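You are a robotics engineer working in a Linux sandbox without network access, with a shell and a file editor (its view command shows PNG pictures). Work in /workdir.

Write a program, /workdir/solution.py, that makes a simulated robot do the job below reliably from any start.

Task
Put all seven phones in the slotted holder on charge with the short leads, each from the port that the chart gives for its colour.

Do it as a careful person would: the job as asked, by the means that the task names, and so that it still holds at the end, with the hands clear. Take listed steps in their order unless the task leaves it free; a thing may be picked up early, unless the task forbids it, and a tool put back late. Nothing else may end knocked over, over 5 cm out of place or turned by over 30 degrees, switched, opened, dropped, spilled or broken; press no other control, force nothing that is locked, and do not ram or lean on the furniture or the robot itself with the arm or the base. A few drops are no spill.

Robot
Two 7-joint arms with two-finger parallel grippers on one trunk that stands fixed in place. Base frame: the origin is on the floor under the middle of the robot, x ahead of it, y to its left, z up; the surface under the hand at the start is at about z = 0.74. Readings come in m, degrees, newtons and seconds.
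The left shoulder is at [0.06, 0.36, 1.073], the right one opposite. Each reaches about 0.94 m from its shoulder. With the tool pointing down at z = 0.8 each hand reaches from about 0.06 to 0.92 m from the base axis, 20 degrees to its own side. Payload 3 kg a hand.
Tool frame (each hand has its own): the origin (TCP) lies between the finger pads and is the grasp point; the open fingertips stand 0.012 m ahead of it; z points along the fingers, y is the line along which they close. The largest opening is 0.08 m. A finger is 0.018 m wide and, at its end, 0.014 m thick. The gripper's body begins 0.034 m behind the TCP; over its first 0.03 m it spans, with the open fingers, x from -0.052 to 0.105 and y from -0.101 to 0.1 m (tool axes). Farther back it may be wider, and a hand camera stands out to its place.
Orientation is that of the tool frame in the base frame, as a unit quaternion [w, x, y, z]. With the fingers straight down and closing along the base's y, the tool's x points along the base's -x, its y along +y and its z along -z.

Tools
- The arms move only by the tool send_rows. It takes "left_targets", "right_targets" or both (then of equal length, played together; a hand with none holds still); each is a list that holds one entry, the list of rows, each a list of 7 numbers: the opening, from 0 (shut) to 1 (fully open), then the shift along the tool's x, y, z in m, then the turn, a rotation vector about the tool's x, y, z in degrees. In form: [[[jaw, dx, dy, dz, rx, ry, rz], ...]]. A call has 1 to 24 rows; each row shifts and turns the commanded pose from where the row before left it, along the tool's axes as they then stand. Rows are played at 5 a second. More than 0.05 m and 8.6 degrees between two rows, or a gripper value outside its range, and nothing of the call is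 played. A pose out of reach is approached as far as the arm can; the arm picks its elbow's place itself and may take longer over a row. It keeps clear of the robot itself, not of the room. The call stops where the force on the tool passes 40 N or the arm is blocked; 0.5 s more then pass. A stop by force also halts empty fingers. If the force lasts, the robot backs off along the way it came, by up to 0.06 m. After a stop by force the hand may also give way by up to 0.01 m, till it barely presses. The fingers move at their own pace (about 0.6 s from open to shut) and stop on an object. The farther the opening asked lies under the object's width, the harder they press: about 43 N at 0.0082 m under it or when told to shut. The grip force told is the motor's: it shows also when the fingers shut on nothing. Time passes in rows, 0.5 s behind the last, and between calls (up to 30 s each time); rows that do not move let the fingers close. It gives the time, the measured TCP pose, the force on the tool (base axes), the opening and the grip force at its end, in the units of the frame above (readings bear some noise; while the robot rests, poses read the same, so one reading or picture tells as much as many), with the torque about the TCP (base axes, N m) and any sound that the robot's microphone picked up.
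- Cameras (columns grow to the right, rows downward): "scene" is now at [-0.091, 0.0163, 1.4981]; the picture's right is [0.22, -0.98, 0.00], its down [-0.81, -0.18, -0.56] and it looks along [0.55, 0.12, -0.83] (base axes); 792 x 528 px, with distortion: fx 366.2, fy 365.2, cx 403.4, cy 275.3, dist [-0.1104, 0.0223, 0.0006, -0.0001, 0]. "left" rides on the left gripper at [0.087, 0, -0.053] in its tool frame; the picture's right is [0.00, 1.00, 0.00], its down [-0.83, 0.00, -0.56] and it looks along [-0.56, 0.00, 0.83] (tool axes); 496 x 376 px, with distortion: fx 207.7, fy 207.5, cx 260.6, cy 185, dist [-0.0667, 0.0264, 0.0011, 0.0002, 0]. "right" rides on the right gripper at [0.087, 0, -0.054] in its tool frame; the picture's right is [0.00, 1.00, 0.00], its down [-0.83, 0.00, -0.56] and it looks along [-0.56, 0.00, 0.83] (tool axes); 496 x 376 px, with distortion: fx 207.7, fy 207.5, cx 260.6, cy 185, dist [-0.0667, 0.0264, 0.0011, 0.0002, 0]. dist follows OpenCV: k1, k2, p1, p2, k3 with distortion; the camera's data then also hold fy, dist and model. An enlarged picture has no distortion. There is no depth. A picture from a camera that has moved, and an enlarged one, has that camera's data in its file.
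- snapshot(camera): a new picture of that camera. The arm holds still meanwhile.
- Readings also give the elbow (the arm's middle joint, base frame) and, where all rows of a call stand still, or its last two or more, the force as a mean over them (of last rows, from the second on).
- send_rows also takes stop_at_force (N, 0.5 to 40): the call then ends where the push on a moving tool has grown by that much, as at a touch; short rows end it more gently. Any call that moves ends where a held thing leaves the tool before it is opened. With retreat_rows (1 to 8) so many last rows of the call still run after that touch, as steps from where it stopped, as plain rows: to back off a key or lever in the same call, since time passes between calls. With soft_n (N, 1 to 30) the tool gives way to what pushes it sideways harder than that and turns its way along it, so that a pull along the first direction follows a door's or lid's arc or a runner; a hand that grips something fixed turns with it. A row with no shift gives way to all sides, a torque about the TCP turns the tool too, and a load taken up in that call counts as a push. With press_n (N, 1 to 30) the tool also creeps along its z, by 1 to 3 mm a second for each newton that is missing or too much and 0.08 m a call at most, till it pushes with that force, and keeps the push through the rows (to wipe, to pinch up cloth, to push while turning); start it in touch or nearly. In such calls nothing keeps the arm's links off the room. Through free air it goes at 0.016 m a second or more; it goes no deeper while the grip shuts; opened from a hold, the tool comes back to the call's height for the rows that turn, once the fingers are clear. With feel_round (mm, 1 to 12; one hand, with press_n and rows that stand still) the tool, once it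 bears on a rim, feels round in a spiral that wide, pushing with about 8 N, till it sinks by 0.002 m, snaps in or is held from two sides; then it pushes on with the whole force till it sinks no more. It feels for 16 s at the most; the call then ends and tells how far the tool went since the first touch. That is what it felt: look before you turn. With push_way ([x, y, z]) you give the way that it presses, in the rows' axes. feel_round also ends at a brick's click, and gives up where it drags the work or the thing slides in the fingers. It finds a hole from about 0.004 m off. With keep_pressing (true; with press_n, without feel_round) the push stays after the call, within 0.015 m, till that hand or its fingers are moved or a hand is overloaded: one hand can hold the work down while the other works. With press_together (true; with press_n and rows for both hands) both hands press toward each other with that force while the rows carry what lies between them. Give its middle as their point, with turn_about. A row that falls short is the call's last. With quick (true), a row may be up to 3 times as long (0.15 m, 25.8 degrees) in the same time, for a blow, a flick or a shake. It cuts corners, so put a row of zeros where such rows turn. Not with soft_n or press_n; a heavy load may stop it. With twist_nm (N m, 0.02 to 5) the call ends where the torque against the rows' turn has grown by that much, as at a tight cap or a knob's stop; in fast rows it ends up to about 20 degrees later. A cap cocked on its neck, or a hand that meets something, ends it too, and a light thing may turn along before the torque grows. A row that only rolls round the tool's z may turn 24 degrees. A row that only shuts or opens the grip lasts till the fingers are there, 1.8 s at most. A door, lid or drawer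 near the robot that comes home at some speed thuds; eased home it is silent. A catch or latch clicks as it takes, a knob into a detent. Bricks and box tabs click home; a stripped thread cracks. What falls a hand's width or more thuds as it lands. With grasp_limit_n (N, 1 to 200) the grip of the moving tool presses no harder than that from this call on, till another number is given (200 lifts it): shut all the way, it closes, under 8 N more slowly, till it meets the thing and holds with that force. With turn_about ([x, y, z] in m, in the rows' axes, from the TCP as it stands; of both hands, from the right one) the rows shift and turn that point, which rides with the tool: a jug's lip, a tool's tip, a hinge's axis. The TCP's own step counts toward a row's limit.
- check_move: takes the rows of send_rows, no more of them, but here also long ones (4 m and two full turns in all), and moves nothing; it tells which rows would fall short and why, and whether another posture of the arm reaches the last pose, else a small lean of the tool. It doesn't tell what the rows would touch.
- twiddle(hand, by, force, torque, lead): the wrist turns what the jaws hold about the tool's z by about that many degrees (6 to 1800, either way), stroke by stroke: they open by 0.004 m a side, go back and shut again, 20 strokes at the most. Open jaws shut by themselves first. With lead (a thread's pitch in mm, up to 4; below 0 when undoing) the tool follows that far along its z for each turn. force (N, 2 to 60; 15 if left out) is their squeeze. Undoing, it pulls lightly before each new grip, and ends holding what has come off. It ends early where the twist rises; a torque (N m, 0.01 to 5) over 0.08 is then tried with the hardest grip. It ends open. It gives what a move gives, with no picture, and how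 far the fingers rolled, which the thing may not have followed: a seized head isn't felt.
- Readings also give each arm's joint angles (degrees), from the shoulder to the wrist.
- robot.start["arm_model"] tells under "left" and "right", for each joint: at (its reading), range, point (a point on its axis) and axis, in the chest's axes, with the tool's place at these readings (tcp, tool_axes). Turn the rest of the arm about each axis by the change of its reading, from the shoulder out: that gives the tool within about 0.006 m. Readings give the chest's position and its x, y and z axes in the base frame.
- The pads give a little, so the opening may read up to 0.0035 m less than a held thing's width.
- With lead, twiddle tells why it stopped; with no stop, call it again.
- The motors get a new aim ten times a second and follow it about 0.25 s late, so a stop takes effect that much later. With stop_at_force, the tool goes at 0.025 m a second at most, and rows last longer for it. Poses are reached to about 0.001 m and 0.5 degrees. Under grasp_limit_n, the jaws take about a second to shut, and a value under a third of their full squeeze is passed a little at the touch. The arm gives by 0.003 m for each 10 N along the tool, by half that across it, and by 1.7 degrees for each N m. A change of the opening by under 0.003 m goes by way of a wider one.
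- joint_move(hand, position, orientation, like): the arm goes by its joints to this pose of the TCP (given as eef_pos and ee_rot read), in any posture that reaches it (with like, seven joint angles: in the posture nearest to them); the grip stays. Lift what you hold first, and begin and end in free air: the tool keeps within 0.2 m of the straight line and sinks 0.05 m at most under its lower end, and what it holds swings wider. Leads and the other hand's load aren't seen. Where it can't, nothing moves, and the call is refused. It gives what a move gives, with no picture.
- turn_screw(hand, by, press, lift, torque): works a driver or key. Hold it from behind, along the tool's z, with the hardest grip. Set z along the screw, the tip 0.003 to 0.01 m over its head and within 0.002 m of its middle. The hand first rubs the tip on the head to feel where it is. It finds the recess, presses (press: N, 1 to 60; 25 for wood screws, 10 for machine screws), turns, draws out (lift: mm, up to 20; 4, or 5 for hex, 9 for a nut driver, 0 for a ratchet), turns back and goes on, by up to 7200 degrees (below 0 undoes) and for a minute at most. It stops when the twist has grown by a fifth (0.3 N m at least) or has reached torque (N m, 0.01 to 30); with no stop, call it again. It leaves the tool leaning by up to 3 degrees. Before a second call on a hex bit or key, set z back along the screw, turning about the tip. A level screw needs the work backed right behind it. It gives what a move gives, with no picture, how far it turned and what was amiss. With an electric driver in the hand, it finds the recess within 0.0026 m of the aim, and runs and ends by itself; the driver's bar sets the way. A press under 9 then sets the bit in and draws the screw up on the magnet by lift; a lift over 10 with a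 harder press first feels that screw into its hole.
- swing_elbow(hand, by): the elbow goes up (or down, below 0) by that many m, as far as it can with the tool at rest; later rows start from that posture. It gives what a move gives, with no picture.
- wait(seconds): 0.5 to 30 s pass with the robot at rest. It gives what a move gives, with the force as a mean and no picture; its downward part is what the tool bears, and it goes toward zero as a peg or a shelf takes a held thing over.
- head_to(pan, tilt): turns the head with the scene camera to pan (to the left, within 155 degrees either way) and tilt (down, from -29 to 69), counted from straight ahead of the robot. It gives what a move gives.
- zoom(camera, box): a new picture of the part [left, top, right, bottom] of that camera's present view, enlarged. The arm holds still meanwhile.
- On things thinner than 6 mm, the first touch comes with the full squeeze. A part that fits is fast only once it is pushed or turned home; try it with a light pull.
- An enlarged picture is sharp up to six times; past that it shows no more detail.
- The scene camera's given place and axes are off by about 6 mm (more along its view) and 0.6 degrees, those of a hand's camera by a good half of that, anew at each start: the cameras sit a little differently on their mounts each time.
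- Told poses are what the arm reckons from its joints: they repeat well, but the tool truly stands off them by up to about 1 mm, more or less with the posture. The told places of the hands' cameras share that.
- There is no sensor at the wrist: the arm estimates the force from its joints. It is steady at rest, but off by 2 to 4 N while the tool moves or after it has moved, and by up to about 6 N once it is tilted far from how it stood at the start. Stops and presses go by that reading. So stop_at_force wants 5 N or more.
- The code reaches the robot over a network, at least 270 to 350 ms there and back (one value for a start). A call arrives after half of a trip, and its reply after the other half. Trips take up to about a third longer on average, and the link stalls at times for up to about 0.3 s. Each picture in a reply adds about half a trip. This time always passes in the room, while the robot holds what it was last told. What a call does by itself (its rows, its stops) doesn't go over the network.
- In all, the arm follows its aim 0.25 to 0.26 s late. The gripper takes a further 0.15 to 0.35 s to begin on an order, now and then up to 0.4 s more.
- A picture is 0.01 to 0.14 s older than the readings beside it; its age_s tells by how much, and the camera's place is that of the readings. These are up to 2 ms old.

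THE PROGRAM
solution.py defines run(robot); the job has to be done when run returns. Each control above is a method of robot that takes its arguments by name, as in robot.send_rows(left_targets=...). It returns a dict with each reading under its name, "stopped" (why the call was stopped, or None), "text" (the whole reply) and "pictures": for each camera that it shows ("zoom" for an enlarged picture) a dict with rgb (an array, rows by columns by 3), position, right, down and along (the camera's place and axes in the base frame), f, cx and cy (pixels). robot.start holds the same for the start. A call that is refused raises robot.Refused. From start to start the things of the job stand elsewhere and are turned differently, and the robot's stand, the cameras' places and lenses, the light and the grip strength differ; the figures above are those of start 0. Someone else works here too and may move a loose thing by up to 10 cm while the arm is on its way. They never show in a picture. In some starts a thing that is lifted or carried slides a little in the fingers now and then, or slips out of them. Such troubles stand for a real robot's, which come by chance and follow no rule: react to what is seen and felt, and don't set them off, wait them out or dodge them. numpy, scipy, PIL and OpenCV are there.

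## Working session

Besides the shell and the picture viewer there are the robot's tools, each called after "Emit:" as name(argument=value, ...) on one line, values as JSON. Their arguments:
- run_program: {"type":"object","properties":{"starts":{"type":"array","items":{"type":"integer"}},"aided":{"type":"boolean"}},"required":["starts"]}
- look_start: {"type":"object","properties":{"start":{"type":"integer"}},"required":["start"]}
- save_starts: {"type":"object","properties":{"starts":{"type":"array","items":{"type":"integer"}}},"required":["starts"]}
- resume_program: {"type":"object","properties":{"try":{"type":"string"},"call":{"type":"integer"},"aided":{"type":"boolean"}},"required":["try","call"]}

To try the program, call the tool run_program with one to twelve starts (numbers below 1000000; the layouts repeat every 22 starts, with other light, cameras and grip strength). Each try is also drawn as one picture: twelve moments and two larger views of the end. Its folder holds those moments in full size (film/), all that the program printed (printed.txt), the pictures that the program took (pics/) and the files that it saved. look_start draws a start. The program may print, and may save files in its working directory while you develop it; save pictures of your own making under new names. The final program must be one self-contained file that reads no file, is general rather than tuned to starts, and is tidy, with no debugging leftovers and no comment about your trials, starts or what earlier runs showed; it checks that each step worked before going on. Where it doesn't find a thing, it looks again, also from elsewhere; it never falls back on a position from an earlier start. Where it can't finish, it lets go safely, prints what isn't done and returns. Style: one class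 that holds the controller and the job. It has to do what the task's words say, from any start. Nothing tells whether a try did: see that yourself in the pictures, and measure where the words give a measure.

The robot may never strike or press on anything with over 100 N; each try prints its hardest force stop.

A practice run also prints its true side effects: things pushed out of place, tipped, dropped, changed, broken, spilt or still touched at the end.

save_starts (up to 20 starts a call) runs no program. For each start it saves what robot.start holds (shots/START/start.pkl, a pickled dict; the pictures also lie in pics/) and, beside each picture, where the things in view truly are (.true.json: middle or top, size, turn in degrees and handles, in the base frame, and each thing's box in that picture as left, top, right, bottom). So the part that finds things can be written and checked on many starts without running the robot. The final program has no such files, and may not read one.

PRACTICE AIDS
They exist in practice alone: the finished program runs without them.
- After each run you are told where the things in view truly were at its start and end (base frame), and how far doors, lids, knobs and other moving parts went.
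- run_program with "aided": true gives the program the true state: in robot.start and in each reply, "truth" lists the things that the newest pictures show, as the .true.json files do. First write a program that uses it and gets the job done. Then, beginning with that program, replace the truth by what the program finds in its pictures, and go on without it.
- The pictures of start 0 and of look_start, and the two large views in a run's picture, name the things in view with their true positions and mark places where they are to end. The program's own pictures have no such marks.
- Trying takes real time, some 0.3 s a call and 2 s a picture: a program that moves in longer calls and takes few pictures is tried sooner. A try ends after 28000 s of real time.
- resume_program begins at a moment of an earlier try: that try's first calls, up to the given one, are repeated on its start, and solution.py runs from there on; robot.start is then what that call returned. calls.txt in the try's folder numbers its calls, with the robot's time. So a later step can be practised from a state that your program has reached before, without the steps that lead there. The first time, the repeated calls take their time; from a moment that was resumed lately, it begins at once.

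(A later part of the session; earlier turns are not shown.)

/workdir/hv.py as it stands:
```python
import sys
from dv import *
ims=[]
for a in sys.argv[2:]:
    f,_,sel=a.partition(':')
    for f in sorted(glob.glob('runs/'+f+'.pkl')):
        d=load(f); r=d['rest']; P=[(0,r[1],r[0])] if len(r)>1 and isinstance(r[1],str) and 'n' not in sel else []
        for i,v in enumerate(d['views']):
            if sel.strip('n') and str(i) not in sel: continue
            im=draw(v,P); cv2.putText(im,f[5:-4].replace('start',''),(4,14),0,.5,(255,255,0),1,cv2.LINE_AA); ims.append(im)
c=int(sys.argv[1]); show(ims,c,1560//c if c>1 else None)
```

```bash
cd /workdir; for s in 0 1 2; do echo == $s; cut -c1-170 runs/017_start$s/log.txt | grep -v "truth" ; done
```

```text
== 0
   54 #30 [568.2  65.2 802.5] yaw -0.07
   54 #30 step 7 [] {}
   54 #33 choose 1.83 {'lw': 1.88, 'ls': 1.58, 'rw': 1.58, 'rs': 1.88}
   54 #33 pick left wide [-223 154 4.5] head 94 pitch 1 roll 1
   74 #39   fit 0.98 top 0.99 [-222 154 3.8] head 92 pitch 2 roll -0 crowd 0.00
   79 #42   gripped 0.015 [ 0.4  0.  -0.2] None
   83 #43 step 7 [] {'l': ('wide', False)}
   95 #50   hang right slim 0.68 [56. 76. 79.] [-24.6  -8.7   4. ] tilt [-5. -3.] twist -9
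  100 #54   hang right slim 0.81 [77. 85. 82.] [-13.2  -2.8   1.7] tilt [-0. -1.] twist -3
  105 #58   hang right slim 0.81 [78. 85. 82.] [-13.2  -2.8   1.6] tilt [-0. -1.] twist -3
  113 #61   taken 0.0059
  113 #61 step 7 [] {'l': ('wide', False), 'r': ('slim', True)}
  129 #70   hang left wide 0.69 [65. 82. 69.] [6.1 0.6 1.2] tilt [ 7. -6.] twist -23
  134 #74   hang left wide 0.70 [66. 81. 71.] [6.1 0.6 0.9] tilt [ 7. -6.] twist -24
  134 #74   shift holder (0.013985874360322467, 24.060774909223742) [-0.02, -0.005]
  143 #79   hang left wide 0.74 [78. 83. 70.] [6.2 0.4 1.1] tilt [ 7. -5.] twist -24
  148 #83   hang left wide 0.74 [78. 83. 72.] [6.2 0.4 1.1] tilt [ 7. -5.] twist -24
  148 #83   shift holder (0.014218497985874238, 23.894414776460504) [-0.02, -0.006]
  157 #88   hang left wide 0.69 [71. 82. 63.] [ 2.4 -1.8  3.4] tilt [9. 1.] twist 21
  163 #92   hang left wide 0.69 [70. 82. 63.] [ 2.4 -1.8  3.5] tilt [9. 2.] twist 21
  171 #95   taken 0.007
  171 #95 step 7 [] {'r': ('slim', True), 'l': ('wide', True)}
  176 #97   bring right 0.70 stages 3
  188 #105   touch right slim [-0.6  0.1  2.6] False
  191 #106   felt [-0.3 -0.4 -1. ] True  it sank and bears again, or is held from two sides; the commanded pose is now t
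  204 #113 step 7 ['slim'] {'l': ('wide', True)}
  207 #114   bring left 0.86 stages 2
  217 #121   touch left wide [ 0.4 -0.1  5. ] False
  222 #122   felt [ 0.3  0.3 -0.2] True it sank and bears again, or is held from two sides; the commanded pose is now th
  238 #130 step 6 [] {}
  238 #133 choose 1.67 {'lw': 1.62, 'ls': 1.87, 'rw': 1.87, 'rs': 1.62}
  238 #133 pick left wide [-176 220 3.7] head 87 pitch -1 roll 0
  256 #140   fit 0.98 top 0.98 [-175 221 4.4] head 88 pitch 1 roll 1 crowd 0.00
  261 #143   gripped 0.015 [ 0.7 -0.6 -0.1] None
  263 #144 step 6 [] {'l': ('wide', False)}
  276 #151   hang right slim 0.74 [81. 57. 83.] [ -7.4 -11.5   0.7] tilt [ 1. -2.] twist -7
  281 #155   hang right slim 0.75 [85. 56. 84.] [ -7.4 -11.5   0.9] tilt [ 1. -2.] twist -5
  289 #158   taken 0.0053
  289 #158 step 6 [] {'l': ('wide', False), 'r': ('slim', True)}
  306 #167   hang left wide 0.76 [75. 80. 80.] [11.   1.6 -2. ] tilt [ 8. -5.] twist -28
  312 #171   hang left wide 0.76 [76. 80. 78.] [10.9  1.5 -1.9] tilt [ 8. -5.] twist -28
  312 #171   shift holder (0.013184105048882412, 27.735701204150523) [-0.029, -0.013]
  322 #176   hang left wide 0.71 [69. 81. 71.] [ 4.1  0.1 -0. ] tilt [10.  1.] twist -1
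  327 #180   hang left wide 0.71 [68. 81. 70.] [ 4.1  0.1 -0. ] tilt [10.  1.] twist -0
  336 #183   taken 0.007
  336 #183 step 6 [] {'r': ('slim', True), 'l': ('wide', True)}
  341 #185   bring right 0.68 stages 4
  343 #186   like off [ 22.   0. -22.  -0.   0.   0.  -0.]
  355 #194   touch right slim [-0.4  0.5  6.3] False
  372 #195   felt [-4.7  2.   4.2] False 
  378 #200   touch right slim [0.5 0.1 5.6] False
  395 #201   felt [-2.4  1.9  4. ] False 
  398 #203 TROUBLE the slim plug did not go in
  408 #211 step 6 [] {'r': ('slim', False), 'l': ('wide', True)}
  422 #220   hang right slim 0.51 [62. 49. 42.] [11.3  6.1  6.8] tilt [-5. 11.] twist -18
  428 #224   hang right slim 0.51 [63. 48. 42.] [11.2  6.1  6.9] tilt [-5. 11.] twist -18
  433 #228   hang right slim 0.52 [62. 49. 43.] [11.3  6.1  6.8] tilt [-5. 11.] twist -18
  439 #232   hang right slim 0.53 [64. 49. 45.] [11.2  6.   7. ] tilt [-6. 11.] twist -17
  439 #232   shift holder (0.008434269308575161, 17.027516456997407) [-0.025, -0.02]
  447 #237   hang right slim 0.65 [73. 62. 62.] [ 7.9 -0.3  4.8] tilt [-1. 27.] twist -6
  452 #241   hang right slim 0.64 [71. 60. 60.] [ 7.9 -0.2  4.7] tilt [-1. 26.] twist -7
  452 #241   shift holder (0.002991789241965813, 6.673366858827845) [-0.014, -0.008]
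  461 #246   hang right slim 0.66 [77. 61. 63.] [ 8.1 -0.4  4.7] tilt [-1. 26.] twist -3
  466 #250   hang right slim 0.68 [79. 64. 62.] [ 8.1 -0.5  4.8] tilt [-1. 27.] twist -4
  466 #250   shift holder (0.007531725974338578, 3.601254206813706) [-0.015, -0.009]
  474 #255   hang right slim 0.54 [72. 43. 49.] [-2.6 -1.3 11. ] tilt [ 2. 22.] twist 4
  479 #259   hang right slim 0.53 [73. 45. 46.] [-2.6 -1.4 11.1] tilt [ 2. 21.] twist 4
  484 #263   hang right slim 0.54 [72. 42. 47.] [-2.6 -1.3 11. ] tilt [ 2. 22.] twist 4
  484 #263   shift holder (0.004156648168922528, 4.008905574392709) [0.003, 0.006]
  502 #270 TROUBLE the hanging slim plug could not be taken
  511 #277 step 6 [] {}
  511 #280 choose 1.68 {'lw': 1.62, 'ls': 1.87, 'rw': 1.87, 'rs': 1.62}
  511 #280 pick right slim [-173 -230 3.8] head -93 pitch 1 roll 0
  522 #284   fit 0.96 top 0.97 [-173 -231 3.6] head -92 pitch 1 roll 1 crowd 0.00
  527 #287   gripped 0.0106 [ 0.5 -0.1  0.4] None
  529 #288 step 6 [] {'r': ('slim', False)}
  541 #295   hang left wide 0.35 [66. 29. 11.] [-9.  32.7  3.7] tilt [0. 8.] twist -3
  546 #299   hang left wide 0.38 [71. 21. 20.] [-15.8 -19.5  -6.5] tilt [ 0. -5.] twist 1
  551 #303   hang left wide 0.58 [76. 65. 47.] [-3.1 11.4  3.4] tilt [1. 0.] twist -5
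  557 #307   hang left wide 0.74 [81. 89. 62.] [ 2.2  5.  -0.2] tilt [ 1. -0.] twist -2
  562 #311   hang left wide 0.73 [79. 89. 62.] [ 2.3  5.  -0.5] tilt [ 1. -0.] twist -2
  570 #314   taken 0.007
  570 #314 step 6 [] {'r': ('slim', False), 'l': ('wide', True)}
  585 #323   hang right slim 0.70 [76. 69. 66.] [-11.9   4.3   8.2] tilt [13. -2.] twist 12
  590 #327   hang right slim 0.70 [74. 74. 64.] [-12.2   4.2   8.4] tilt [15. -1.] twist 19
  590 #327   shift holder (0.009130396397852025, 19.005454080015802) [0.043, 0.035]
  599 #332   hang right slim 0.68 [64. 78. 64.] [-6.1 -1.8 -1.6] tilt [11.  2.] twist -7
  604 #336   hang right slim 0.68 [65. 77. 64.] [-6.1 -1.8 -1.5] tilt [11.  2.] twist -7
  613 #339   taken 0.0059
  613 #339 step 6 [] {'l': ('wide', True), 'r': ('slim', True)}
  618 #341   bring right 0.68 stages 4
  620 #342   like off [ 23.  -0. -23.   0.  -0.  -0.   0.]
  632 #350   touch right slim [-0.1  0.5  4.5] False
  636 #351   felt [-0.7  0.1 -1.4] True  it sank and bears again, or is held from two sides; the commanded pose is now t
  650 #359 step 6 ['slim'] {'l': ('wide', True)}
  653 #360   bring left 0.85 stages 2
  663 #367   touch left wide [0.6 0.4 2.6] False
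  666 #368   felt [ 0.2  0.2 -0.2] True it sank and bears again, or is held from two sides; the commanded pose is now th
== 1
   50 #30 [567.5 114.8 802.2] yaw 0.01
   50 #30 step 7 [] {}
   50 #33 choose 1.81 {'lw': 1.88, 'ls': 1.63, 'rw': 1.63, 'rs': 1.88}
   50 #33 pick right slim [-233 -221 3.3] head -95 pitch 0 roll -0
   66 #38   fit 0.97 top 0.98 [-233 -222 4.1] head -94 pitch 1 roll 1 crowd 0.00
   71 #41   gripped 0.0108 [ 0.  -0.4  0.1] None
   73 #42 step 7 [] {'r': ('slim', False)}
   86 #50   hang left wide 0.67 [64. 65. 74.] [ 0.2 -1.4 -1.1] tilt [-1.  0.] twist 3
   92 #54   hang left wide 0.68 [65. 65. 74.] [ 0.3 -1.5 -1.3] tilt [-1.  0.] twist 3
  102 #57   taken 0.007
  102 #57 step 7 [] {'r': ('slim', False), 'l': ('wide', True)}
  104 #58 TROUBLE a move ended early: stopped in row 4 (left hand): the arm was blocked (arm near the other arm); the commanded pose is now the measured one
  107 #62 step 7 [] {'r': ('slim', False), 'l': ('wide', True)}
  108 #63 TROUBLE a move ended early: out of reach
  111 #67 step 7 [] {'r': ('slim', False), 'l': ('wide', True)}
  112 #68 TROUBLE a move ended early: out of reach
  114 #72 step 7 [] {'r': ('slim', False), 'l': ('wide', True)}
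  116 #73 TROUBLE a move ended early: out of reach
== 2
   53 #30 [566.9 -84.5 802.3] yaw 0.02
   53 #30 step 7 [] {}
   53 #33 choose 1.74 {'lw': 1.76, 'ls': 1.4, 'rw': 1.4, 'rs': 1.76}
   53 #33 pick left wide [-210 212 4.1] head 94 pitch 1 roll 1
   68 #38   fit 0.98 top 0.99 [-210 213 4.1] head 93 pitch 2 roll -1 crowd 0.00
   74 #41   gripped 0.015 [-0.5 -0.1  0.2] None
   75 #42 step 7 [] {'l': ('wide', False)}
   87 #49   hang right slim 0.78 [88. 84. 67.] [-27.1 -12.3   6.4] tilt [-4. -3.] twist -7
   92 #53   hang right slim 0.81 [91. 78. 85.] [-14.1  -1.7   2.1] tilt [-0. -1.] twist -3
   98 #57   hang right slim 0.79 [86. 79. 83.] [-14.2  -1.8   2.4] tilt [-1. -1.] twist -4
  106 #60   taken 0.0054
  106 #60 step 7 [] {'l': ('wide', False), 'r': ('slim', True)}
  120 #69   hang left wide 0.82 [76. 92. 86.] [10.  -6.2 -0.4] tilt [ 7. -6.] twist -25
  126 #73   hang left wide 0.79 [72. 91. 84.] [10.1 -6.2 -0.5] tilt [ 6. -6.] twist -25
  126 #73   shift holder (0.00991402999619241, 24.8677507963001) [-0.023, -0.012]
  135 #78   hang left wide 0.75 [70. 91. 77.] [ 9.8 -6.5 -0.2] tilt [ 6. -6.] twist -24
  140 #82   hang left wide 0.77 [68. 91. 83.] [ 9.9 -6.4 -0.5] tilt [ 7. -6.] twist -24
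  140 #82   shift holder (0.011281730773020568, 24.213771867605438) [-0.021, -0.01]
  149 #87   hang left wide 0.64 [68. 69. 66.] [-7.1 -2.9  4.3] tilt [10.  1.] twist 27
  154 #91   hang left wide 0.62 [65. 62. 66.] [-7.2 -2.9  4.4] tilt [8. 1.] twist 19
  164 #94   taken 0.0071
  164 #94 step 7 [] {'r': ('slim', True), 'l': ('wide', True)}
  170 #96   bring right 0.61 stages 3
  185 #104   touch right slim [-0.5  0.5  2.6] True
  200 #111 step 7 ['slim'] {'l': ('wide', True)}
  200 #111   bring left 1.59 1
  204 #112   bring left 1.82 1
  212 #118   touch left wide [-0.1 -0.4  4.6] False
  217 #119   felt [-0.1 -0.6  0.5] True it sank and bears again, or is held from two sides; the commanded pose is now th
  228 #125 step 6 [] {}
  228 #128 choose 1.55 {'lw': 1.57, 'ls': 1.65, 'rw': 1.65, 'rs': 1.57}
  228 #128 pick left wide [-218 152 3.6] head 90 pitch -2 roll -0
  241 #133   fit 0.97 top 0.98 [-219 153 4.2] head 91 pitch 2 roll -0 crowd 0.00
  247 #136   gripped 0.015 [0.3 0.2 0.1] None
  248 #137 step 6 [] {'l': ('wide', False)}
  261 #144   hang right slim 0.57 [61. 63. 49.] [8.7 5.3 3.3] tilt [-3.  2.] twist -10
  267 #148   hang right slim 0.60 [62. 60. 61.] [9.1 5.2 4.2] tilt [-0.  2.] twist -3
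  278 #151   taken 0.0058
  278 #151 step 6 [] {'l': ('wide', False), 'r': ('slim', True)}
  279 #152 TROUBLE a move ended early: out of reach
  282 #156 step 6 [] {'l': ('wide', False), 'r': ('slim', True)}
  283 #157 TROUBLE a move ended early: out of reach
  287 #161 step 6 [] {'l': ('wide', False), 'r': ('slim', True)}
  288 #162 TROUBLE a move ended early: out of reach
  291 #166 step 6 [] {'l': ('wide', False), 'r': ('slim', True)}
  305 #175   hang left wide 0.51 [69.  1. 86.] [-2.1 -5.8  3.8] tilt [-9. -5.] twist -6
  311 #179   hang left wide 0.50 [68.  1. 84.] [-2.1 -5.8  3.8] tilt [-9. -6.] twist -5
  316 #183   hang left wide 0.49 [68.  1. 82.] [-2.2 -5.7  3.8] tilt [-10.  -6.] twist -5
  322 #187   hang left wide 0.50 [68.  1. 84.] [-2.2 -5.7  3.8] tilt [-9. -6.] twist -5
  327 #191   hang left wide 0.50 [68.  1. 84.] [-2.1 -5.8  3.8] tilt [-9. -6.] twist -6
  327 #191   shift holder (0.009820194806981564, 5.572564670671687) [-0.0, 0.003]
  335 #196   hang left wide 0.49 [68.  1. 84.] [ 2.2 -4.8 -1.9] tilt [-9. -4.] twist -2
  341 #200   hang left wide 0.49 [69.  1. 87.] [ 2.1 -4.7 -1.7] tilt [-9. -4.] twist -2
  346 #204   hang left wide 0.49 [68.  1. 86.] [ 2.2 -4.8 -1.8] tilt [-9. -4.] twist -2
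  352 #208   hang left wide 0.49 [68.  1. 87.] [ 2.2 -4.8 -1.8] tilt [-9. -4.] twist -2
  357 #212   hang left wide 0.50 [69.  1. 87.] [ 2.2 -4.8 -1.9] tilt [-9. -4.] twist -2
  357 #212   shift holder (0.00851316731742656, 1.9043523135014806) [0.003, 0.002]
  366 #217   hang left wide 0.42 [52.  1. 72.] [ 3.3 -0.6  6.2] tilt [ -4. -10.] twist -2
  371 #221   hang left wide 0.43 [50.  1. 77.] [ 3.5 -1.7  4.9] tilt [ -4. -11.] twist -2
  377 #225   hang left wide 0.43 [49.  1. 79.] [ 3.4 -1.8  5. ] tilt [ -4. -11.] twist -2
  382 #229   hang left wide 0.42 [49.  1. 77.] [ 3.4 -1.7  5.1] tilt [ -4. -11.] twist -2
  388 #233   hang left wide 0.42 [49.  1. 77.] [ 3.4 -1.7  5. ] tilt [ -4. -11.] twist -2
  393 #237   hang left wide 0.42 [53.  1. 73.] [ 3.3 -0.6  6.2] tilt [ -4. -10.] twist -2
  402 #239   bring right 0.36 stages 2
  413 #244 TROUBLE the hanging wide plug could not be taken
```

```bash
cd /workdir && cut -c1-150 runs/017_start5/log.txt | grep -v "truth" | awk '!/ hang / || NR%1==0' | head -120; echo; grep -A1 -B1 "touch" runs/017_start*/log.txt | grep -v '^--' | cut -c6-120 | grep -v felt
```

```text
   47 #28 [668.  -34.1 802. ] yaw -0.07
   47 #28 step 7 [] {}
   47 #31 choose 1.59 {'lw': 1.65, 'ls': 1.4, 'rw': 1.4, 'rs': 1.65}
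   47 #31 pick left wide [-232 115 4.1] head 89 pitch -2 roll 1
   64 #36   fit 0.98 top 0.99 [-231 114 3.9] head 90 pitch 2 roll -0 crowd 0.00
   69 #39   gripped 0.0151 [0.2 0.4 0.4] None
   71 #40 step 7 [] {'l': ('wide', False)}
   78 #42   like off [ 8. -0. -8. -0.  1.  1. -1.]
   83 #47   hang right slim 0.37 [85. 24.  4.] [ 36.6 -20.9  -4.9] tilt [ 3. -1.] twist -1
   88 #51   hang right slim 0.38 [27. 36. 48.] [38.6 -4.2 20.4] tilt [ 3. 13.] twist -32
   93 #55   hang right slim 0.85 [85. 78. 91.] [11.9  3.2  0.6] tilt [1. 1.] twist 1
   98 #59   hang right slim 0.85 [86. 79. 91.] [11.6  3.1  1.1] tilt [1. 1.] twist 1
  106 #62   taken 0.0057
  106 #62 step 7 [] {'l': ('wide', False), 'r': ('slim', True)}
  119 #70   hang left wide 0.77 [77. 88. 65.] [-11.8   2.5   3.3] tilt [-8. -2.] twist 17
  124 #74   hang left wide 0.76 [77. 88. 64.] [-11.8   2.5   3.1] tilt [-8. -2.] twist 17
  131 #77   taken 0.007
  131 #77 step 7 [] {'r': ('slim', True), 'l': ('wide', True)}
  137 #79   bring right 0.54 stages 2
  147 #86   touch right slim [-0.8  0.6  5.9] False
  157 #87   felt [ 2.9 -0.7 -0.7] True  it sank and bears again, or is held from two sides; the commanded pose is now t
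  167 #93 step 7 ['slim'] {'l': ('wide', True)}
  170 #94   bring left 0.64 stages 1
  178 #100   touch left wide [ 0.2 -0.4  9.6] False
  183 #101   felt [-2.9 -0.4  0.5] True it sank and bears again, or is held from two sides; the commanded pose is now th
  193 #106 step 6 [] {}
  193 #109 choose 1.44 {'lw': 1.41, 'ls': 1.65, 'rw': 1.65, 'rs': 1.41}
  193 #109 pick left wide [-186 217 3.5] head 88 pitch -2 roll -1
  206 #114   fit 0.98 top 0.98 [-185 217 3.7] head 90 pitch 1 roll 0 crowd 0.00
  212 #117   gripped 0.0148 [-0.2  0.7  0.7] None
  213 #118 step 6 [] {'l': ('wide', False)}
  225 #125   hang right slim 0.84 [84. 87. 87.] [-7.4 -6.5  0.5] tilt [ 0. -2.] twist -2
  230 #129   hang right slim 0.85 [89. 88. 86.] [-7.3 -6.6  0.9] tilt [ 1. -2.] twist -2
  238 #132   taken 0.0055
  238 #132 step 6 [] {'l': ('wide', False), 'r': ('slim', True)}
  252 #140   hang left wide 0.76 [76. 84. 69.] [12.2  1.1 -0.7] tilt [ 5. -3.] twist -27
  257 #144   hang left wide 0.76 [76. 83. 73.] [12.2  1.1 -0.7] tilt [ 5. -3.] twist -27
  257 #144   shift holder (0.011001039384549867, 26.900011243279614) [-0.034, -0.018]
  266 #149   hang left wide 0.71 [67. 62. 70.] [ 2.8 -0.9 -2.2] tilt [5. 0.] twist -1
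  271 #153   hang left wide 0.71 [69. 59. 73.] [ 2.7 -1.  -2.2] tilt [ 5. -0.] twist -2
  278 #156   taken 0.007
  278 #156 step 6 [] {'r': ('slim', True), 'l': ('wide', True)}
  284 #158   bring right 0.51 stages 3
  296 #166   touch right slim [-0.7  0.7  6.5] False
  313 #167   felt [-1.5 -3.4  4.7] False 
  318 #172   touch right slim [-0.2  0.7  5.6] False
  336 #173   felt [-3.2 -1.2  5.2] False 
  338 #175 TROUBLE the slim plug did not go in
  348 #182 step 6 [] {'r': ('slim', False), 'l': ('wide', True)}
  362 #190   hang right slim 0.53 [72. 46. 43.] [ 7.7  3.9 12.5] tilt [-4. 21.] twist -19
  367 #194   hang right slim 0.54 [73. 45. 40.] [ 7.7  3.9 12.4] tilt [-4. 20.] twist -19
  372 #198   hang right slim 0.54 [73. 45. 41.] [ 7.7  3.9 12.5] tilt [-4. 20.] twist -19
  372 #198   shift holder (0.014587471645258806, 18.7805005751931) [-0.029, -0.017]
  380 #203   hang right slim 0.50 [64. 44. 47.] [ 6.7  0.3 -3.2] tilt [ 4. 24.] twist -5
  385 #207   hang right slim 0.51 [70. 45. 46.] [ 6.7  0.1 -3. ] tilt [ 4. 24.] twist -6
  390 #211   hang right slim 0.52 [65. 44. 47.] [ 6.6  0.1 -2.9] tilt [ 4. 24.] twist -4
  396 #215   hang right slim 0.54 [79. 46. 41.] [ 6.7 -0.8 -2.9] tilt [ 5. 19.] twist -9
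  396 #215   shift holder (0.007939004454649906, 9.086575777604395) [-0.004, -0.003]
  404 #220   hang right slim 0.47 [57. 44. 44.] [ 2.2 -2.5  9.8] tilt [ 1. 20.] twist 29
  409 #224   hang right slim 0.47 [59. 41. 42.] [ 2.2 -2.9  7.5] tilt [ 2. 23.] twist 32
  414 #228   hang right slim 0.47 [59. 41. 42.] [ 2.2 -2.8  7.8] tilt [ 2. 24.] twist 32
  419 #232   hang right slim 0.48 [61. 38. 39.] [ 2.3 -2.9  7.6] tilt [ 2. 23.] twist 34
  424 #236   hang right slim 0.48 [56. 46. 42.] [ 2.1 -2.9 10.3] tilt [ 0. 19.] twist 30
  429 #240   hang right slim 0.47 [58. 45. 41.] [ 2.2 -2.5  9.9] tilt [ 1. 19.] twist 28
  437 #243   taken 0.0057
  437 #243 step 6 [] {'l': ('wide', True), 'r': ('slim', True)}
  442 #245   bring right 0.49 stages 2
  453 #252   touch right slim [-0.6  0.6  6.8] False
  469 #253   felt [-10.1  -0.8   1.4] False 
  474 #258   touch right slim [-0.5  0.8  5.6] False
  492 #259   felt [-14.8   1.1  -0.6] False 
  494 #261 TROUBLE the slim plug did not go in
  502 #267 step 6 [] {'l': ('wide', True), 'r': ('slim', False)}
  516 #275   hang right slim 0.44 [68. 44. 33.] [ 26.8 -19.1  30.6] tilt [ 2. -1.] twist -52
  521 #279   hang right slim 0.47 [65. 42. 34.] [ 26.8 -19.2  30.7] tilt [ 2. -1.] twist -52
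  526 #283   hang right slim 0.49 [68. 48. 33.] [ 27.2 -17.6  29.7] tilt [ 5. -8.] twist -56
  531 #287   hang right slim 0.49 [68. 49. 31.] [ 27.2 -18.4  28.8] tilt [ 2. -1.] twist -52
  536 #291   hang right slim 0.40 [58. 44. 24.] [-0.8  1.9 19.6] tilt [ 0. 20.] twist -28
  541 #295   hang right slim 0.49 [70. 41. 36.] [ 26.7 -19.3  31.2] tilt [ 2. -2.] twist -53
  558 #301 TROUBLE the hanging slim plug could not be taken
  566 #308 step 6 [] {}
  566 #311 choose 1.49 {'lw': 1.41, 'ls': 1.65, 'rw': 1.65, 'rs': 1.41}
  566 #311 pick right slim [-160 -216 2.9] head -88 pitch -2 roll 1
  578 #315   fit 0.98 top 0.98 [-160 -217 3.7] head -90 pitch 1 roll 0 crowd 0.00
  583 #318   gripped 0.0107 [-0.4 -0.2 -0. ] None
  584 #319 step 6 [] {'r': ('slim', False)}
  597 #326   hang left wide 0.69 [67. 67. 74.] [-14.1  45.3   1.8] tilt [-3.  3.] twist -9
  602 #330   hang left wide 0.68 [67. 67. 73.] [-14.1  45.3   1.9] tilt [-3.  3.] twist -9
  609 #333   taken 0.007
  609 #333 step 6 [] {'r': ('slim', False), 'l': ('wide', True)}
  623 #341   hang right slim 0.74 [72. 84. 69.] [ 2.5 -3.5  4.8] tilt [7. 5.] twist -15
  628 #345   hang right slim 0.74 [69. 83. 69.] [ 2.5 -3.5  4.9] tilt [7. 5.] twist -15
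  628 #345   shift holder (0.01221662398552261, 15.279930031553084) [-0.002, 0.007]
  636 #350   hang right slim 0.80 [69. 88. 88.] [-0.5 -2.9 -0. ] tilt [8. 1.] twist 3
  641 #354   hang right slim 0.80 [69. 86. 88.] [-0.5 -2.9 -0. ] tilt [8. 1.] twist 3
  650 #357   taken 0.0057
  650 #357 step 6 [] {'l': ('wide', True), 'r': ('slim', True)}
  656 #359   bring right 0.51 stages 3
  668 #367   touch right slim [-0.8  0.2  6. ] False
  672 #368   felt [ 1.  -0.2 -0.6] True  it sank and bears again, or is held from two sides; the commanded pose is now t
  686 #375 step 6 ['slim'] {'l': ('wide', True)}
  689 #376   bring left 0.64 1
  697 #382   touch left wide [0.8 0.3 8.8] False
  702 #383   felt [-1.4 -0.6 -0.6] True it sank and bears again, or is held from two sides; the commanded pose is now th

017_start0/log.txt-  184 #103     truth [-0.5  0.4  0.8] yaw 90.0 tilt 0
017_start0/log.txt:  188 #105   touch right slim [-0.6  0.1  2.6] False
017_start0/log.txt-  213 #119     truth [-1.1 -1.  -1.8] yaw -90.0 tilt 0
017_start0/log.txt:  217 #121   touch left wide [ 0.4 -0.1  5. ] False
017_start0/log.txt-  351 #192     truth [4.4 0.7 0. ] yaw 90.0 tilt 1
017_start0/log.txt:  355 #194   touch right slim [-0.4  0.5  6.3] False
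017_start0/log.txt-  374 #198     truth [5.9 1.4 0.9] yaw 90.0 tilt 9
017_start0/log.txt:  378 #200   touch right slim [0.5 0.1 5.6] False
017_start0/log.txt-  628 #348     truth [0.3 1.5 0.4] yaw 90.0 tilt 2
017_start0/log.txt:  632 #350   touch right slim [-0.1  0.5  4.5] False
017_start0/log.txt-  659 #365     truth [-0.9  0.6 -1.4] yaw -90.0 tilt 0
017_start0/log.txt:  663 #367   touch left wide [0.6 0.4 2.6] False
017_start2/log.txt-  180 #102     truth [ 0.8 -0.5  0.8] yaw 90.0 tilt 0
017_start2/log.txt:  185 #104   touch right slim [-0.5  0.5  2.6] True
017_start2/log.txt-  200 #111 step 7 ['slim'] {'l': ('wide', True)}
017_start2/log.txt-  208 #116     truth [ 2.1 -0.  -2.2] yaw -90.0 tilt 1
017_start2/log.txt:  212 #118   touch left wide [-0.1 -0.4  4.6] False
017_start5/log.txt-  143 #84     truth [-2.  -0.5  0.6] yaw -89.0 tilt 0
017_start5/log.txt:  147 #86   touch right slim [-0.8  0.6  5.9] False
017_start5/log.txt-  174 #98     truth [ 2.1  0.4 -1.3] yaw 90.0 tilt 0
017_start5/log.txt:  178 #100   touch left wide [ 0.2 -0.4  9.6] False
017_start5/log.txt-  292 #164     truth [ 4.8 -0.4  0.8] yaw 90.0 tilt 1
017_start5/log.txt:  296 #166   touch right slim [-0.7  0.7  6.5] False
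017_start5/log.txt-  314 #170     truth [ 5.4 -0.1  1.3] yaw 90.0 tilt 8
017_start5/log.txt:  318 #172   touch right slim [-0.2  0.7  5.6] False
017_start5/log.txt-  448 #250     truth [-0.2 -0.7 -1.7] yaw 90.0 tilt 18
017_start5/log.txt:  453 #252   touch right slim [-0.6  0.6  6.8] False
017_start5/log.txt-  470 #256     truth [ 0.8 -0.   0. ] yaw 93.0 tilt 31
017_start5/log.txt:  474 #258   touch right slim [-0.5  0.8  5.6] False
017_start5/log.txt-  664 #365     truth [-0.6 -0.3  0.3] yaw 90.0 tilt 1
017_start5/log.txt:  668 #367   touch right slim [-0.8  0.2  6. ] False
017_start5/log.txt-  693 #380     truth [ 1.7  0.2 -1. ] yaw -91.0 tilt 1
017_start5/log.txt:  697 #382   touch left wide [0.8 0.3 8.8] False
```

```bash
cd /workdir && awk '$1>=41 && $1<=64' runs/017_start1/moves.txt | cut -c1-230; echo;  awk '$1>=100 && $1<=166' runs/017_start2/moves.txt | cut -c1-230
```

```text
41 71.1 send_ r n1 p[0.335, -0.098, 0.754] q[32, 21, 5, 155, -27, 4, -22] F[0.7, 0.2, 1.2] w0.0108  
42 72.7 send_ r n4 p[0.334, -0.098, 0.874] q[16, -6, 29, 160, 6, 25, -47] F[0.4, -0.3, 0.1] w0.0108  
43 75.9 send_ r n11 p[0.374, 0.005, 1.151] q[7, -18, 38, 122, 12, 73, 40] F[0.1, -0.4, -0.3] w0.0108  
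44 78.0 joint l n0 p[0.441, 0.362, 1.008] q[-6, -26, 2, 157, 19, 47, -62] F[0.3, 1.3, 1.5] w0.0050  
45 80.3 joint l n0 p[0.433, 0.175, 0.935] q[-2, -12, 24, 155, 51, 37, -109] F[-1.0, 0.8, 0.8] w0.0050  
46 82.7 send_ l n4 p[0.392, 0.074, 0.925] q[38, -7, 10, 158, 53, 8, -64] F[-0.2, -1.6, 4.0] w0.0360  
47 86.5 wait  
51 91.5 wait  
55 98.7 send_ l n5 p[0.43, 0.046, 0.828] q[-70, -58, 105, 145, 122, 81, -130] F[2.9, 0.8, 2.3] w0.0360  
56 100.3 send_ l n4 p[0.432, 0.012, 0.819] q[-69, -59, 108, 141, 125, 78, -127] F[0.0, 0.0, 2.1] w0.0360  
57 101.9 send_ l n1 p[0.432, 0.012, 0.819] q[-69, -59, 108, 142, 125, 78, -127] F[0.7, -0.1, 2.4] w0.0070  
58 104.1 send_ l n18 p[0.432, 0.037, 0.847] q[-61, -81, 98, 146, 127, 96, -115] F[1.4, -0.7, 0.2] w0.0070 r n18 p[0.386, -0.01, 1.11] q[10, -19, 34, 131, 13, 62, 18] F[1.1, -0.6, 0.3] w0.0108 stopped in row 4 (left hand): the arm 
62 107.3 send_ l n3 p[0.431, 0.063, 0.877] q[-60, -94, 92, 150, 130, 110, -110] F[0.4, 0.4, 1.9] w0.0070  FAR
63 108.4 send_ l n16 p[0.431, 0.063, 0.877] q[-60, -94, 92, 150, 130, 110, -110] F[1.1, 0.5, 1.2] w0.0070 r n16 p[0.386, -0.01, 1.11] q[10, -19, 34, 131, 13, 62, 17] F[1.1, -0.9, 0.8] w0.0108  FAR

100 180.3 send_ r n4 p[0.625, -0.122, 0.921] q[128, -66, -98, 130, -125, 64, 94] F[3.4, 2.2, 2.9] w0.0054  
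103 182.5 send_ r n1 p[0.625, -0.123, 0.916] q[128, -66, -99, 130, -125, 64, 95] F[2.7, 0.9, 2.0] w0.0054  
104 184.9 send_ r n8 p[0.624, -0.122, 0.908] q[129, -66, -100, 130, -127, 64, 96] F[2.1, 0.9, 0.5] w0.0054 stopped in row 8 (right hand): the force on the tool changed by as much as was asked; the commanded pose now l heard: snap 
105 186.6 send_ r n1 p[0.624, -0.122, 0.908] q[129, -66, -100, 130, -127, 64, 96] F[3.4, 0.6, 2.0] w0.0163  
106 188.2 send_ r n3 p[0.535, -0.123, 0.985] q[117, -61, -82, 145, -115, 69, 97] F[2.8, 2.5, 2.1] w0.0163  
107 190.7 joint r n0 p[0.524, -0.122, 0.989] q[94, -11, -68, 143, -66, 24, 82] F[2.0, 1.1, 1.4] w0.0163  
108 193.7 joint r n0 p[0.514, -0.122, 1.002] q[27, -6, 1, 142, -18, 29, 43] F[1.1, 1.0, 1.5] w0.0163  
109 196.2 joint r n0 p[0.504, -0.122, 1.016] q[-24, -9, 52, 135, 7, 46, 23] F[1.9, 0.8, 1.0] w0.0163  
110 197.6 send_ r n2 p[0.484, -0.172, 1.065] q[-20, -22, 42, 138, 16, 55, 12] F[1.3, -0.1, -0.5] w0.0163  
111 200.4 joint r n0 p[0.45, -0.551, 1.08] q[-6, -21, -18, 138, -7, 62, -20] F[0.2, 1.5, 1.4] w0.0163  
112 203.9 send_ l n12 p[0.469, -0.198, 0.926] q[-73, -63, 107, 91, 61, 70, 24] F[-0.1, 1.0, -0.2] w0.0071  
113 206.2 send_ l n6 p[0.499, -0.199, 0.887] q[-60, -85, 104, 102, 64, 34, 34] F[-0.2, -0.7, -0.8] w0.0071  
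114 207.6 send_ l n3 p[0.558, -0.198, 0.845] q[-72, -86, 110, 92, 61, 28, 35] F[-1.2, -0.4, -0.8] w0.0071  
117 209.7 send_ l n1 p[0.559, -0.198, 0.84] q[-73, -86, 110, 92, 61, 28, 35] F[-1.6, 0.9, 0.8] w0.0071  
118 212.2 send_ l n9 p[0.558, -0.199, 0.832] q[-74, -85, 113, 92, 57, 26, 38] F[0.2, 1.1, -0.7] w0.0071 stopped in row 8 (left hand): the force on the tool changed by as much as was asked; the commanded pose now li 
119 216.6 send_ l n3 p[0.558, -0.199, 0.828] q[-73, -86, 112, 92, 57, 26, 39] F[1.4, 0.2, 0.1] w0.0071 stopped in row 3 (left hand): it sank and bears again, or is held from two sides; the commanded pose is now th heard: snap 
120 218.0 send_ l n1 p[0.558, -0.199, 0.828] q[-73, -86, 112, 92, 57, 26, 39] F[0.4, 0.2, 0.4] w0.0160  
121 219.5 send_ l n3 p[0.499, -0.198, 0.896] q[-62, -78, 108, 103, 55, 29, 37] F[0.7, 0.1, -1.1] w0.0160  
122 221.5 joint l n0 p[0.468, -0.199, 0.928] q[-73, -63, 107, 91, 60, 69, 24] F[-0.4, 0.3, -2.0] w0.0160  
123 222.8 send_ l n2 p[0.448, -0.149, 0.977] q[-64, -56, 100, 103, 57, 70, 21] F[-2.3, 0.4, -1.2] w0.0160  
124 224.9 joint l n0 p[0.449, 0.101, 1.028] q[-32, -26, 63, 138, 27, 56, 13] F[-1.3, -1.1, 0.7] w0.0160  
125 227.8 joint l n0 p[0.45, 0.349, 1.08] q[6, -28, -4, 146, -2, 63, 3] F[-2.1, -1.7, -0.1] w0.0160  
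129 237.4 joint l n0 p[0.347, 0.032, 0.829] q[36, 17, 16, 136, -24, 48, -19] F[-1.0, 1.0, -0.5] w0.0160  
130 239.1 send_ l n1 p[0.348, 0.032, 0.829] q[36, 17, 16, 136, -24, 48, -19] F[-0.4, -0.7, 0.1] w0.0500  
132 241.3 send_ l n3 p[0.347, 0.057, 0.789] q[26, 17, 16, 151, -20, 14, -27] F[-0.7, 0.1, -0.9] w0.0500  
134 243.8 send_ l n4 p[0.348, 0.058, 0.764] q[30, 22, 12, 149, -24, 10, -25] F[-2.4, 0.9, -1.2] w0.0231  
135 245.2 send_ l n3 p[0.349, 0.058, 0.754] q[31, 24, 10, 149, -26, 9, -24] F[-1.4, 1.2, -1.0] w0.0231  
136 246.7 send_ l n1 p[0.348, 0.058, 0.754] q[31, 24, 10, 149, -26, 9, -24] F[-0.6, 1.8, -1.1] w0.0150  
137 248.3 send_ l n4 p[0.348, 0.058, 0.874] q[18, 0, 29, 153, 0, 27, -42] F[-0.9, 1.9, -1.4] w0.0150  
138 251.7 send_ l n12 p[0.374, 0.005, 1.151] q[10, -19, 34, 123, 11, 73, 40] F[-2.4, 0.9, -1.9] w0.0150  
139 255.0 joint r n0 p[0.432, -0.165, 0.935] q[-4, -11, 28, 154, 52, 36, -109] F[1.7, 1.6, 1.8] w0.0163  
140 257.6 send_ r n4 p[0.392, -0.065, 0.926] q[28, -6, 21, 157, 52, 9, -62] F[1.5, -0.2, 0.9] w0.0364  
141 261.4 wait  
145 266.8 wait  
149 274.2 send_ r n5 p[0.442, -0.035, 0.834] q[-72, -63, 104, 142, 121, 89, -132] F[0.8, 0.4, 1.4] w0.0364  
150 275.8 send_ r n4 p[0.441, 0.001, 0.825] q[-71, -63, 107, 139, 124, 85, -129] F[1.2, 1.1, 1.7] w0.0364  
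151 277.5 send_ r n1 p[0.441, 0.001, 0.825] q[-71, -63, 107, 138, 124, 86, -129] F[0.7, 0.2, 1.2] w0.0058  
152 279.4 send_ l n18 p[0.381, 0.014, 1.125] q[12, -20, 32, 129, 12, 66, 26] F[-1.4, 0.3, -1.2] w0.0150 r n18 p[0.439, -0.02, 0.847] q[-64, -81, 98, 143, 128, 99, -119] F[0.4, 1.5, -0.1] w0.0058  FAR
156 282.2 send_ r n3 p[0.44, -0.047, 0.877] q[-64, -80, 93, 146, 123, 102, -120] F[1.8, 1.1, 0.8] w0.0058  FAR
157 283.3 send_ l n16 p[0.382, 0.014, 1.125] q[12, -20, 32, 129, 12, 65, 26] F[-3.3, 1.2, -0.6] w0.0150 r n16 p[0.44, -0.047, 0.877] q[-64, -80, 93, 146, 123, 102, -120] F[1.5, 0.9, 0.8] w0.0058  FAR
161 286.7 send_ r n3 p[0.438, -0.074, 0.915] q[-65, -95, 86, 150, 127, 119, -114] F[1.7, 2.0, 1.5] w0.0058  FAR
162 287.8 send_ l n16 p[0.382, 0.014, 1.125] q[12, -20, 32, 129, 12, 65, 26] F[-0.3, -0.4, -1.2] w0.0150 r n16 p[0.438, -0.074, 0.915] q[-65, -95, 86, 150, 127, 119, -114] F[2.1, 1.7, 1.4] w0.0058  FAR
166 290.6 send_ r n3 p[0.436, -0.101, 0.954] q[-69, -99, 79, 151, 123, 127, -115] F[-0.5, 0.6, 0.1] w0.0058  FAR
```

```bash
cd /workdir && for s in 0 1 2 5; do echo == $s; grep -B2 " taken 0" runs/017_start$s/log.txt | grep -v '^--' | cut -c1-130 | paste - - - | sed 's/  */ /g' | cut -c1-220; done; python3 hv.py 4 '017_start5/k0*hover:n'
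```

```text
== 0
 105 #58 hang right slim 0.81 [78. 85. 82.] [-13.2 -2.8 1.6] tilt [-0. -1.] twist -3	 105 #58 truth [0.1 0.1 0.6] yaw 180.0 tilt 1	 113 #61 taken 0.0059
 163 #92 hang left wide 0.69 [70. 82. 63.] [ 2.4 -1.8 3.5] tilt [9. 2.] twist 21	 163 #92 truth [ 0.6 0.1 -1.4] yaw -157.0 tilt 9	 171 #95 taken 0.007
 281 #155 hang right slim 0.75 [85. 56. 84.] [ -7.4 -11.5 0.9] tilt [ 1. -2.] twist -5	 281 #155 truth [ 0.2 -0.2 0.3] yaw -177.0 tilt 3	 289 #158 taken 0.0053
 327 #180 hang left wide 0.71 [68. 81. 70.] [ 4.1 0.1 -0. ] tilt [10. 1.] twist -0	 327 #180 truth [ 0.8 0.2 -1.8] yaw 179.0 tilt 10	 336 #183 taken 0.007
 562 #311 hang left wide 0.73 [79. 89. 62.] [ 2.3 5. -0.5] tilt [ 1. -0.] twist -2	 562 #311 truth [ 0.6 0.3 -1.4] yaw 178.0 tilt 1	 570 #314 taken 0.007
 604 #336 hang right slim 0.68 [65. 77. 64.] [-6.1 -1.8 -1.5] tilt [11. 2.] twist -7	 604 #336 truth [-0.1 0.1 0.7] yaw -180.0 tilt 13	 613 #339 taken 0.0059
== 1
 92 #54 hang left wide 0.68 [65. 65. 74.] [ 0.3 -1.5 -1.3] tilt [-1. 0.] twist 3	 92 #54 truth [ 1.2 1. -1.3] yaw 3.0 tilt 1	 102 #57 taken 0.007
== 2
 98 #57 hang right slim 0.79 [86. 79. 83.] [-14.2 -1.8 2.4] tilt [-1. -1.] twist -4	 98 #57 truth [ 1.3 -1.8 -0.1] yaw -179.0 tilt 2	 106 #60 taken 0.0054
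 154 #91 hang left wide 0.62 [65. 62. 66.] [-7.2 -2.9 4.4] tilt [8. 1.] twist 19	 154 #91 truth [ 2.3 0.3 -1.2] yaw -154.0 tilt 9	 164 #94 taken 0.0071
 267 #148 hang right slim 0.60 [62. 60. 61.] [9.1 5.2 4.2] tilt [-0. 2.] twist -3	 267 #148 truth [ 3. 0.1 -1.9] yaw -2.0 tilt 2	 278 #151 taken 0.0058
== 5
 98 #59 hang right slim 0.85 [86. 79. 91.] [11.6 3.1 1.1] tilt [1. 1.] twist 1	 98 #59 truth [ 0.4 -1. 0.5] yaw -4.0 tilt 2	 106 #62 taken 0.0057
 124 #74 hang left wide 0.76 [77. 88. 64.] [-11.8 2.5 3.1] tilt [-8. -2.] twist 17	 124 #74 truth [-0.2 -1.5 -0.5] yaw 20.0 tilt 8	 131 #77 taken 0.007
 230 #129 hang right slim 0.85 [89. 88. 86.] [-7.3 -6.6 0.9] tilt [ 1. -2.] twist -2	 230 #129 truth [ 0.3 -0.3 0.7] yaw -179.0 tilt 2	 238 #132 taken 0.0055
 271 #153 hang left wide 0.71 [69. 59. 73.] [ 2.7 -1. -2.2] tilt [ 5. -0.] twist -2	 271 #153 truth [ 0.3 -1. -0.3] yaw -179.0 tilt 7	 278 #156 taken 0.007
 429 #240 hang right slim 0.47 [58. 45. 41.] [ 2.2 -2.5 9.9] tilt [ 1. 19.] twist 28	 429 #240 truth [-1.2 -0.4 -2.3] yaw 158.0 tilt 36	 437 #243 taken 0.0057
 602 #330 hang left wide 0.68 [67. 67. 73.] [-14.1 45.3 1.9] tilt [-3. 3.] twist -9	 602 #330 truth [ 0.1 -1.3 -1.3] yaw 172.0 tilt 5	 609 #333 taken 0.007
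 641 #354 hang right slim 0.80 [69. 86. 88.] [-0.5 -2.9 -0. ] tilt [8. 1.] twist 3	 641 #354 truth [-0.5 -1. 0.6] yaw 173.0 tilt 8	 650 #357 taken 0.0057
```

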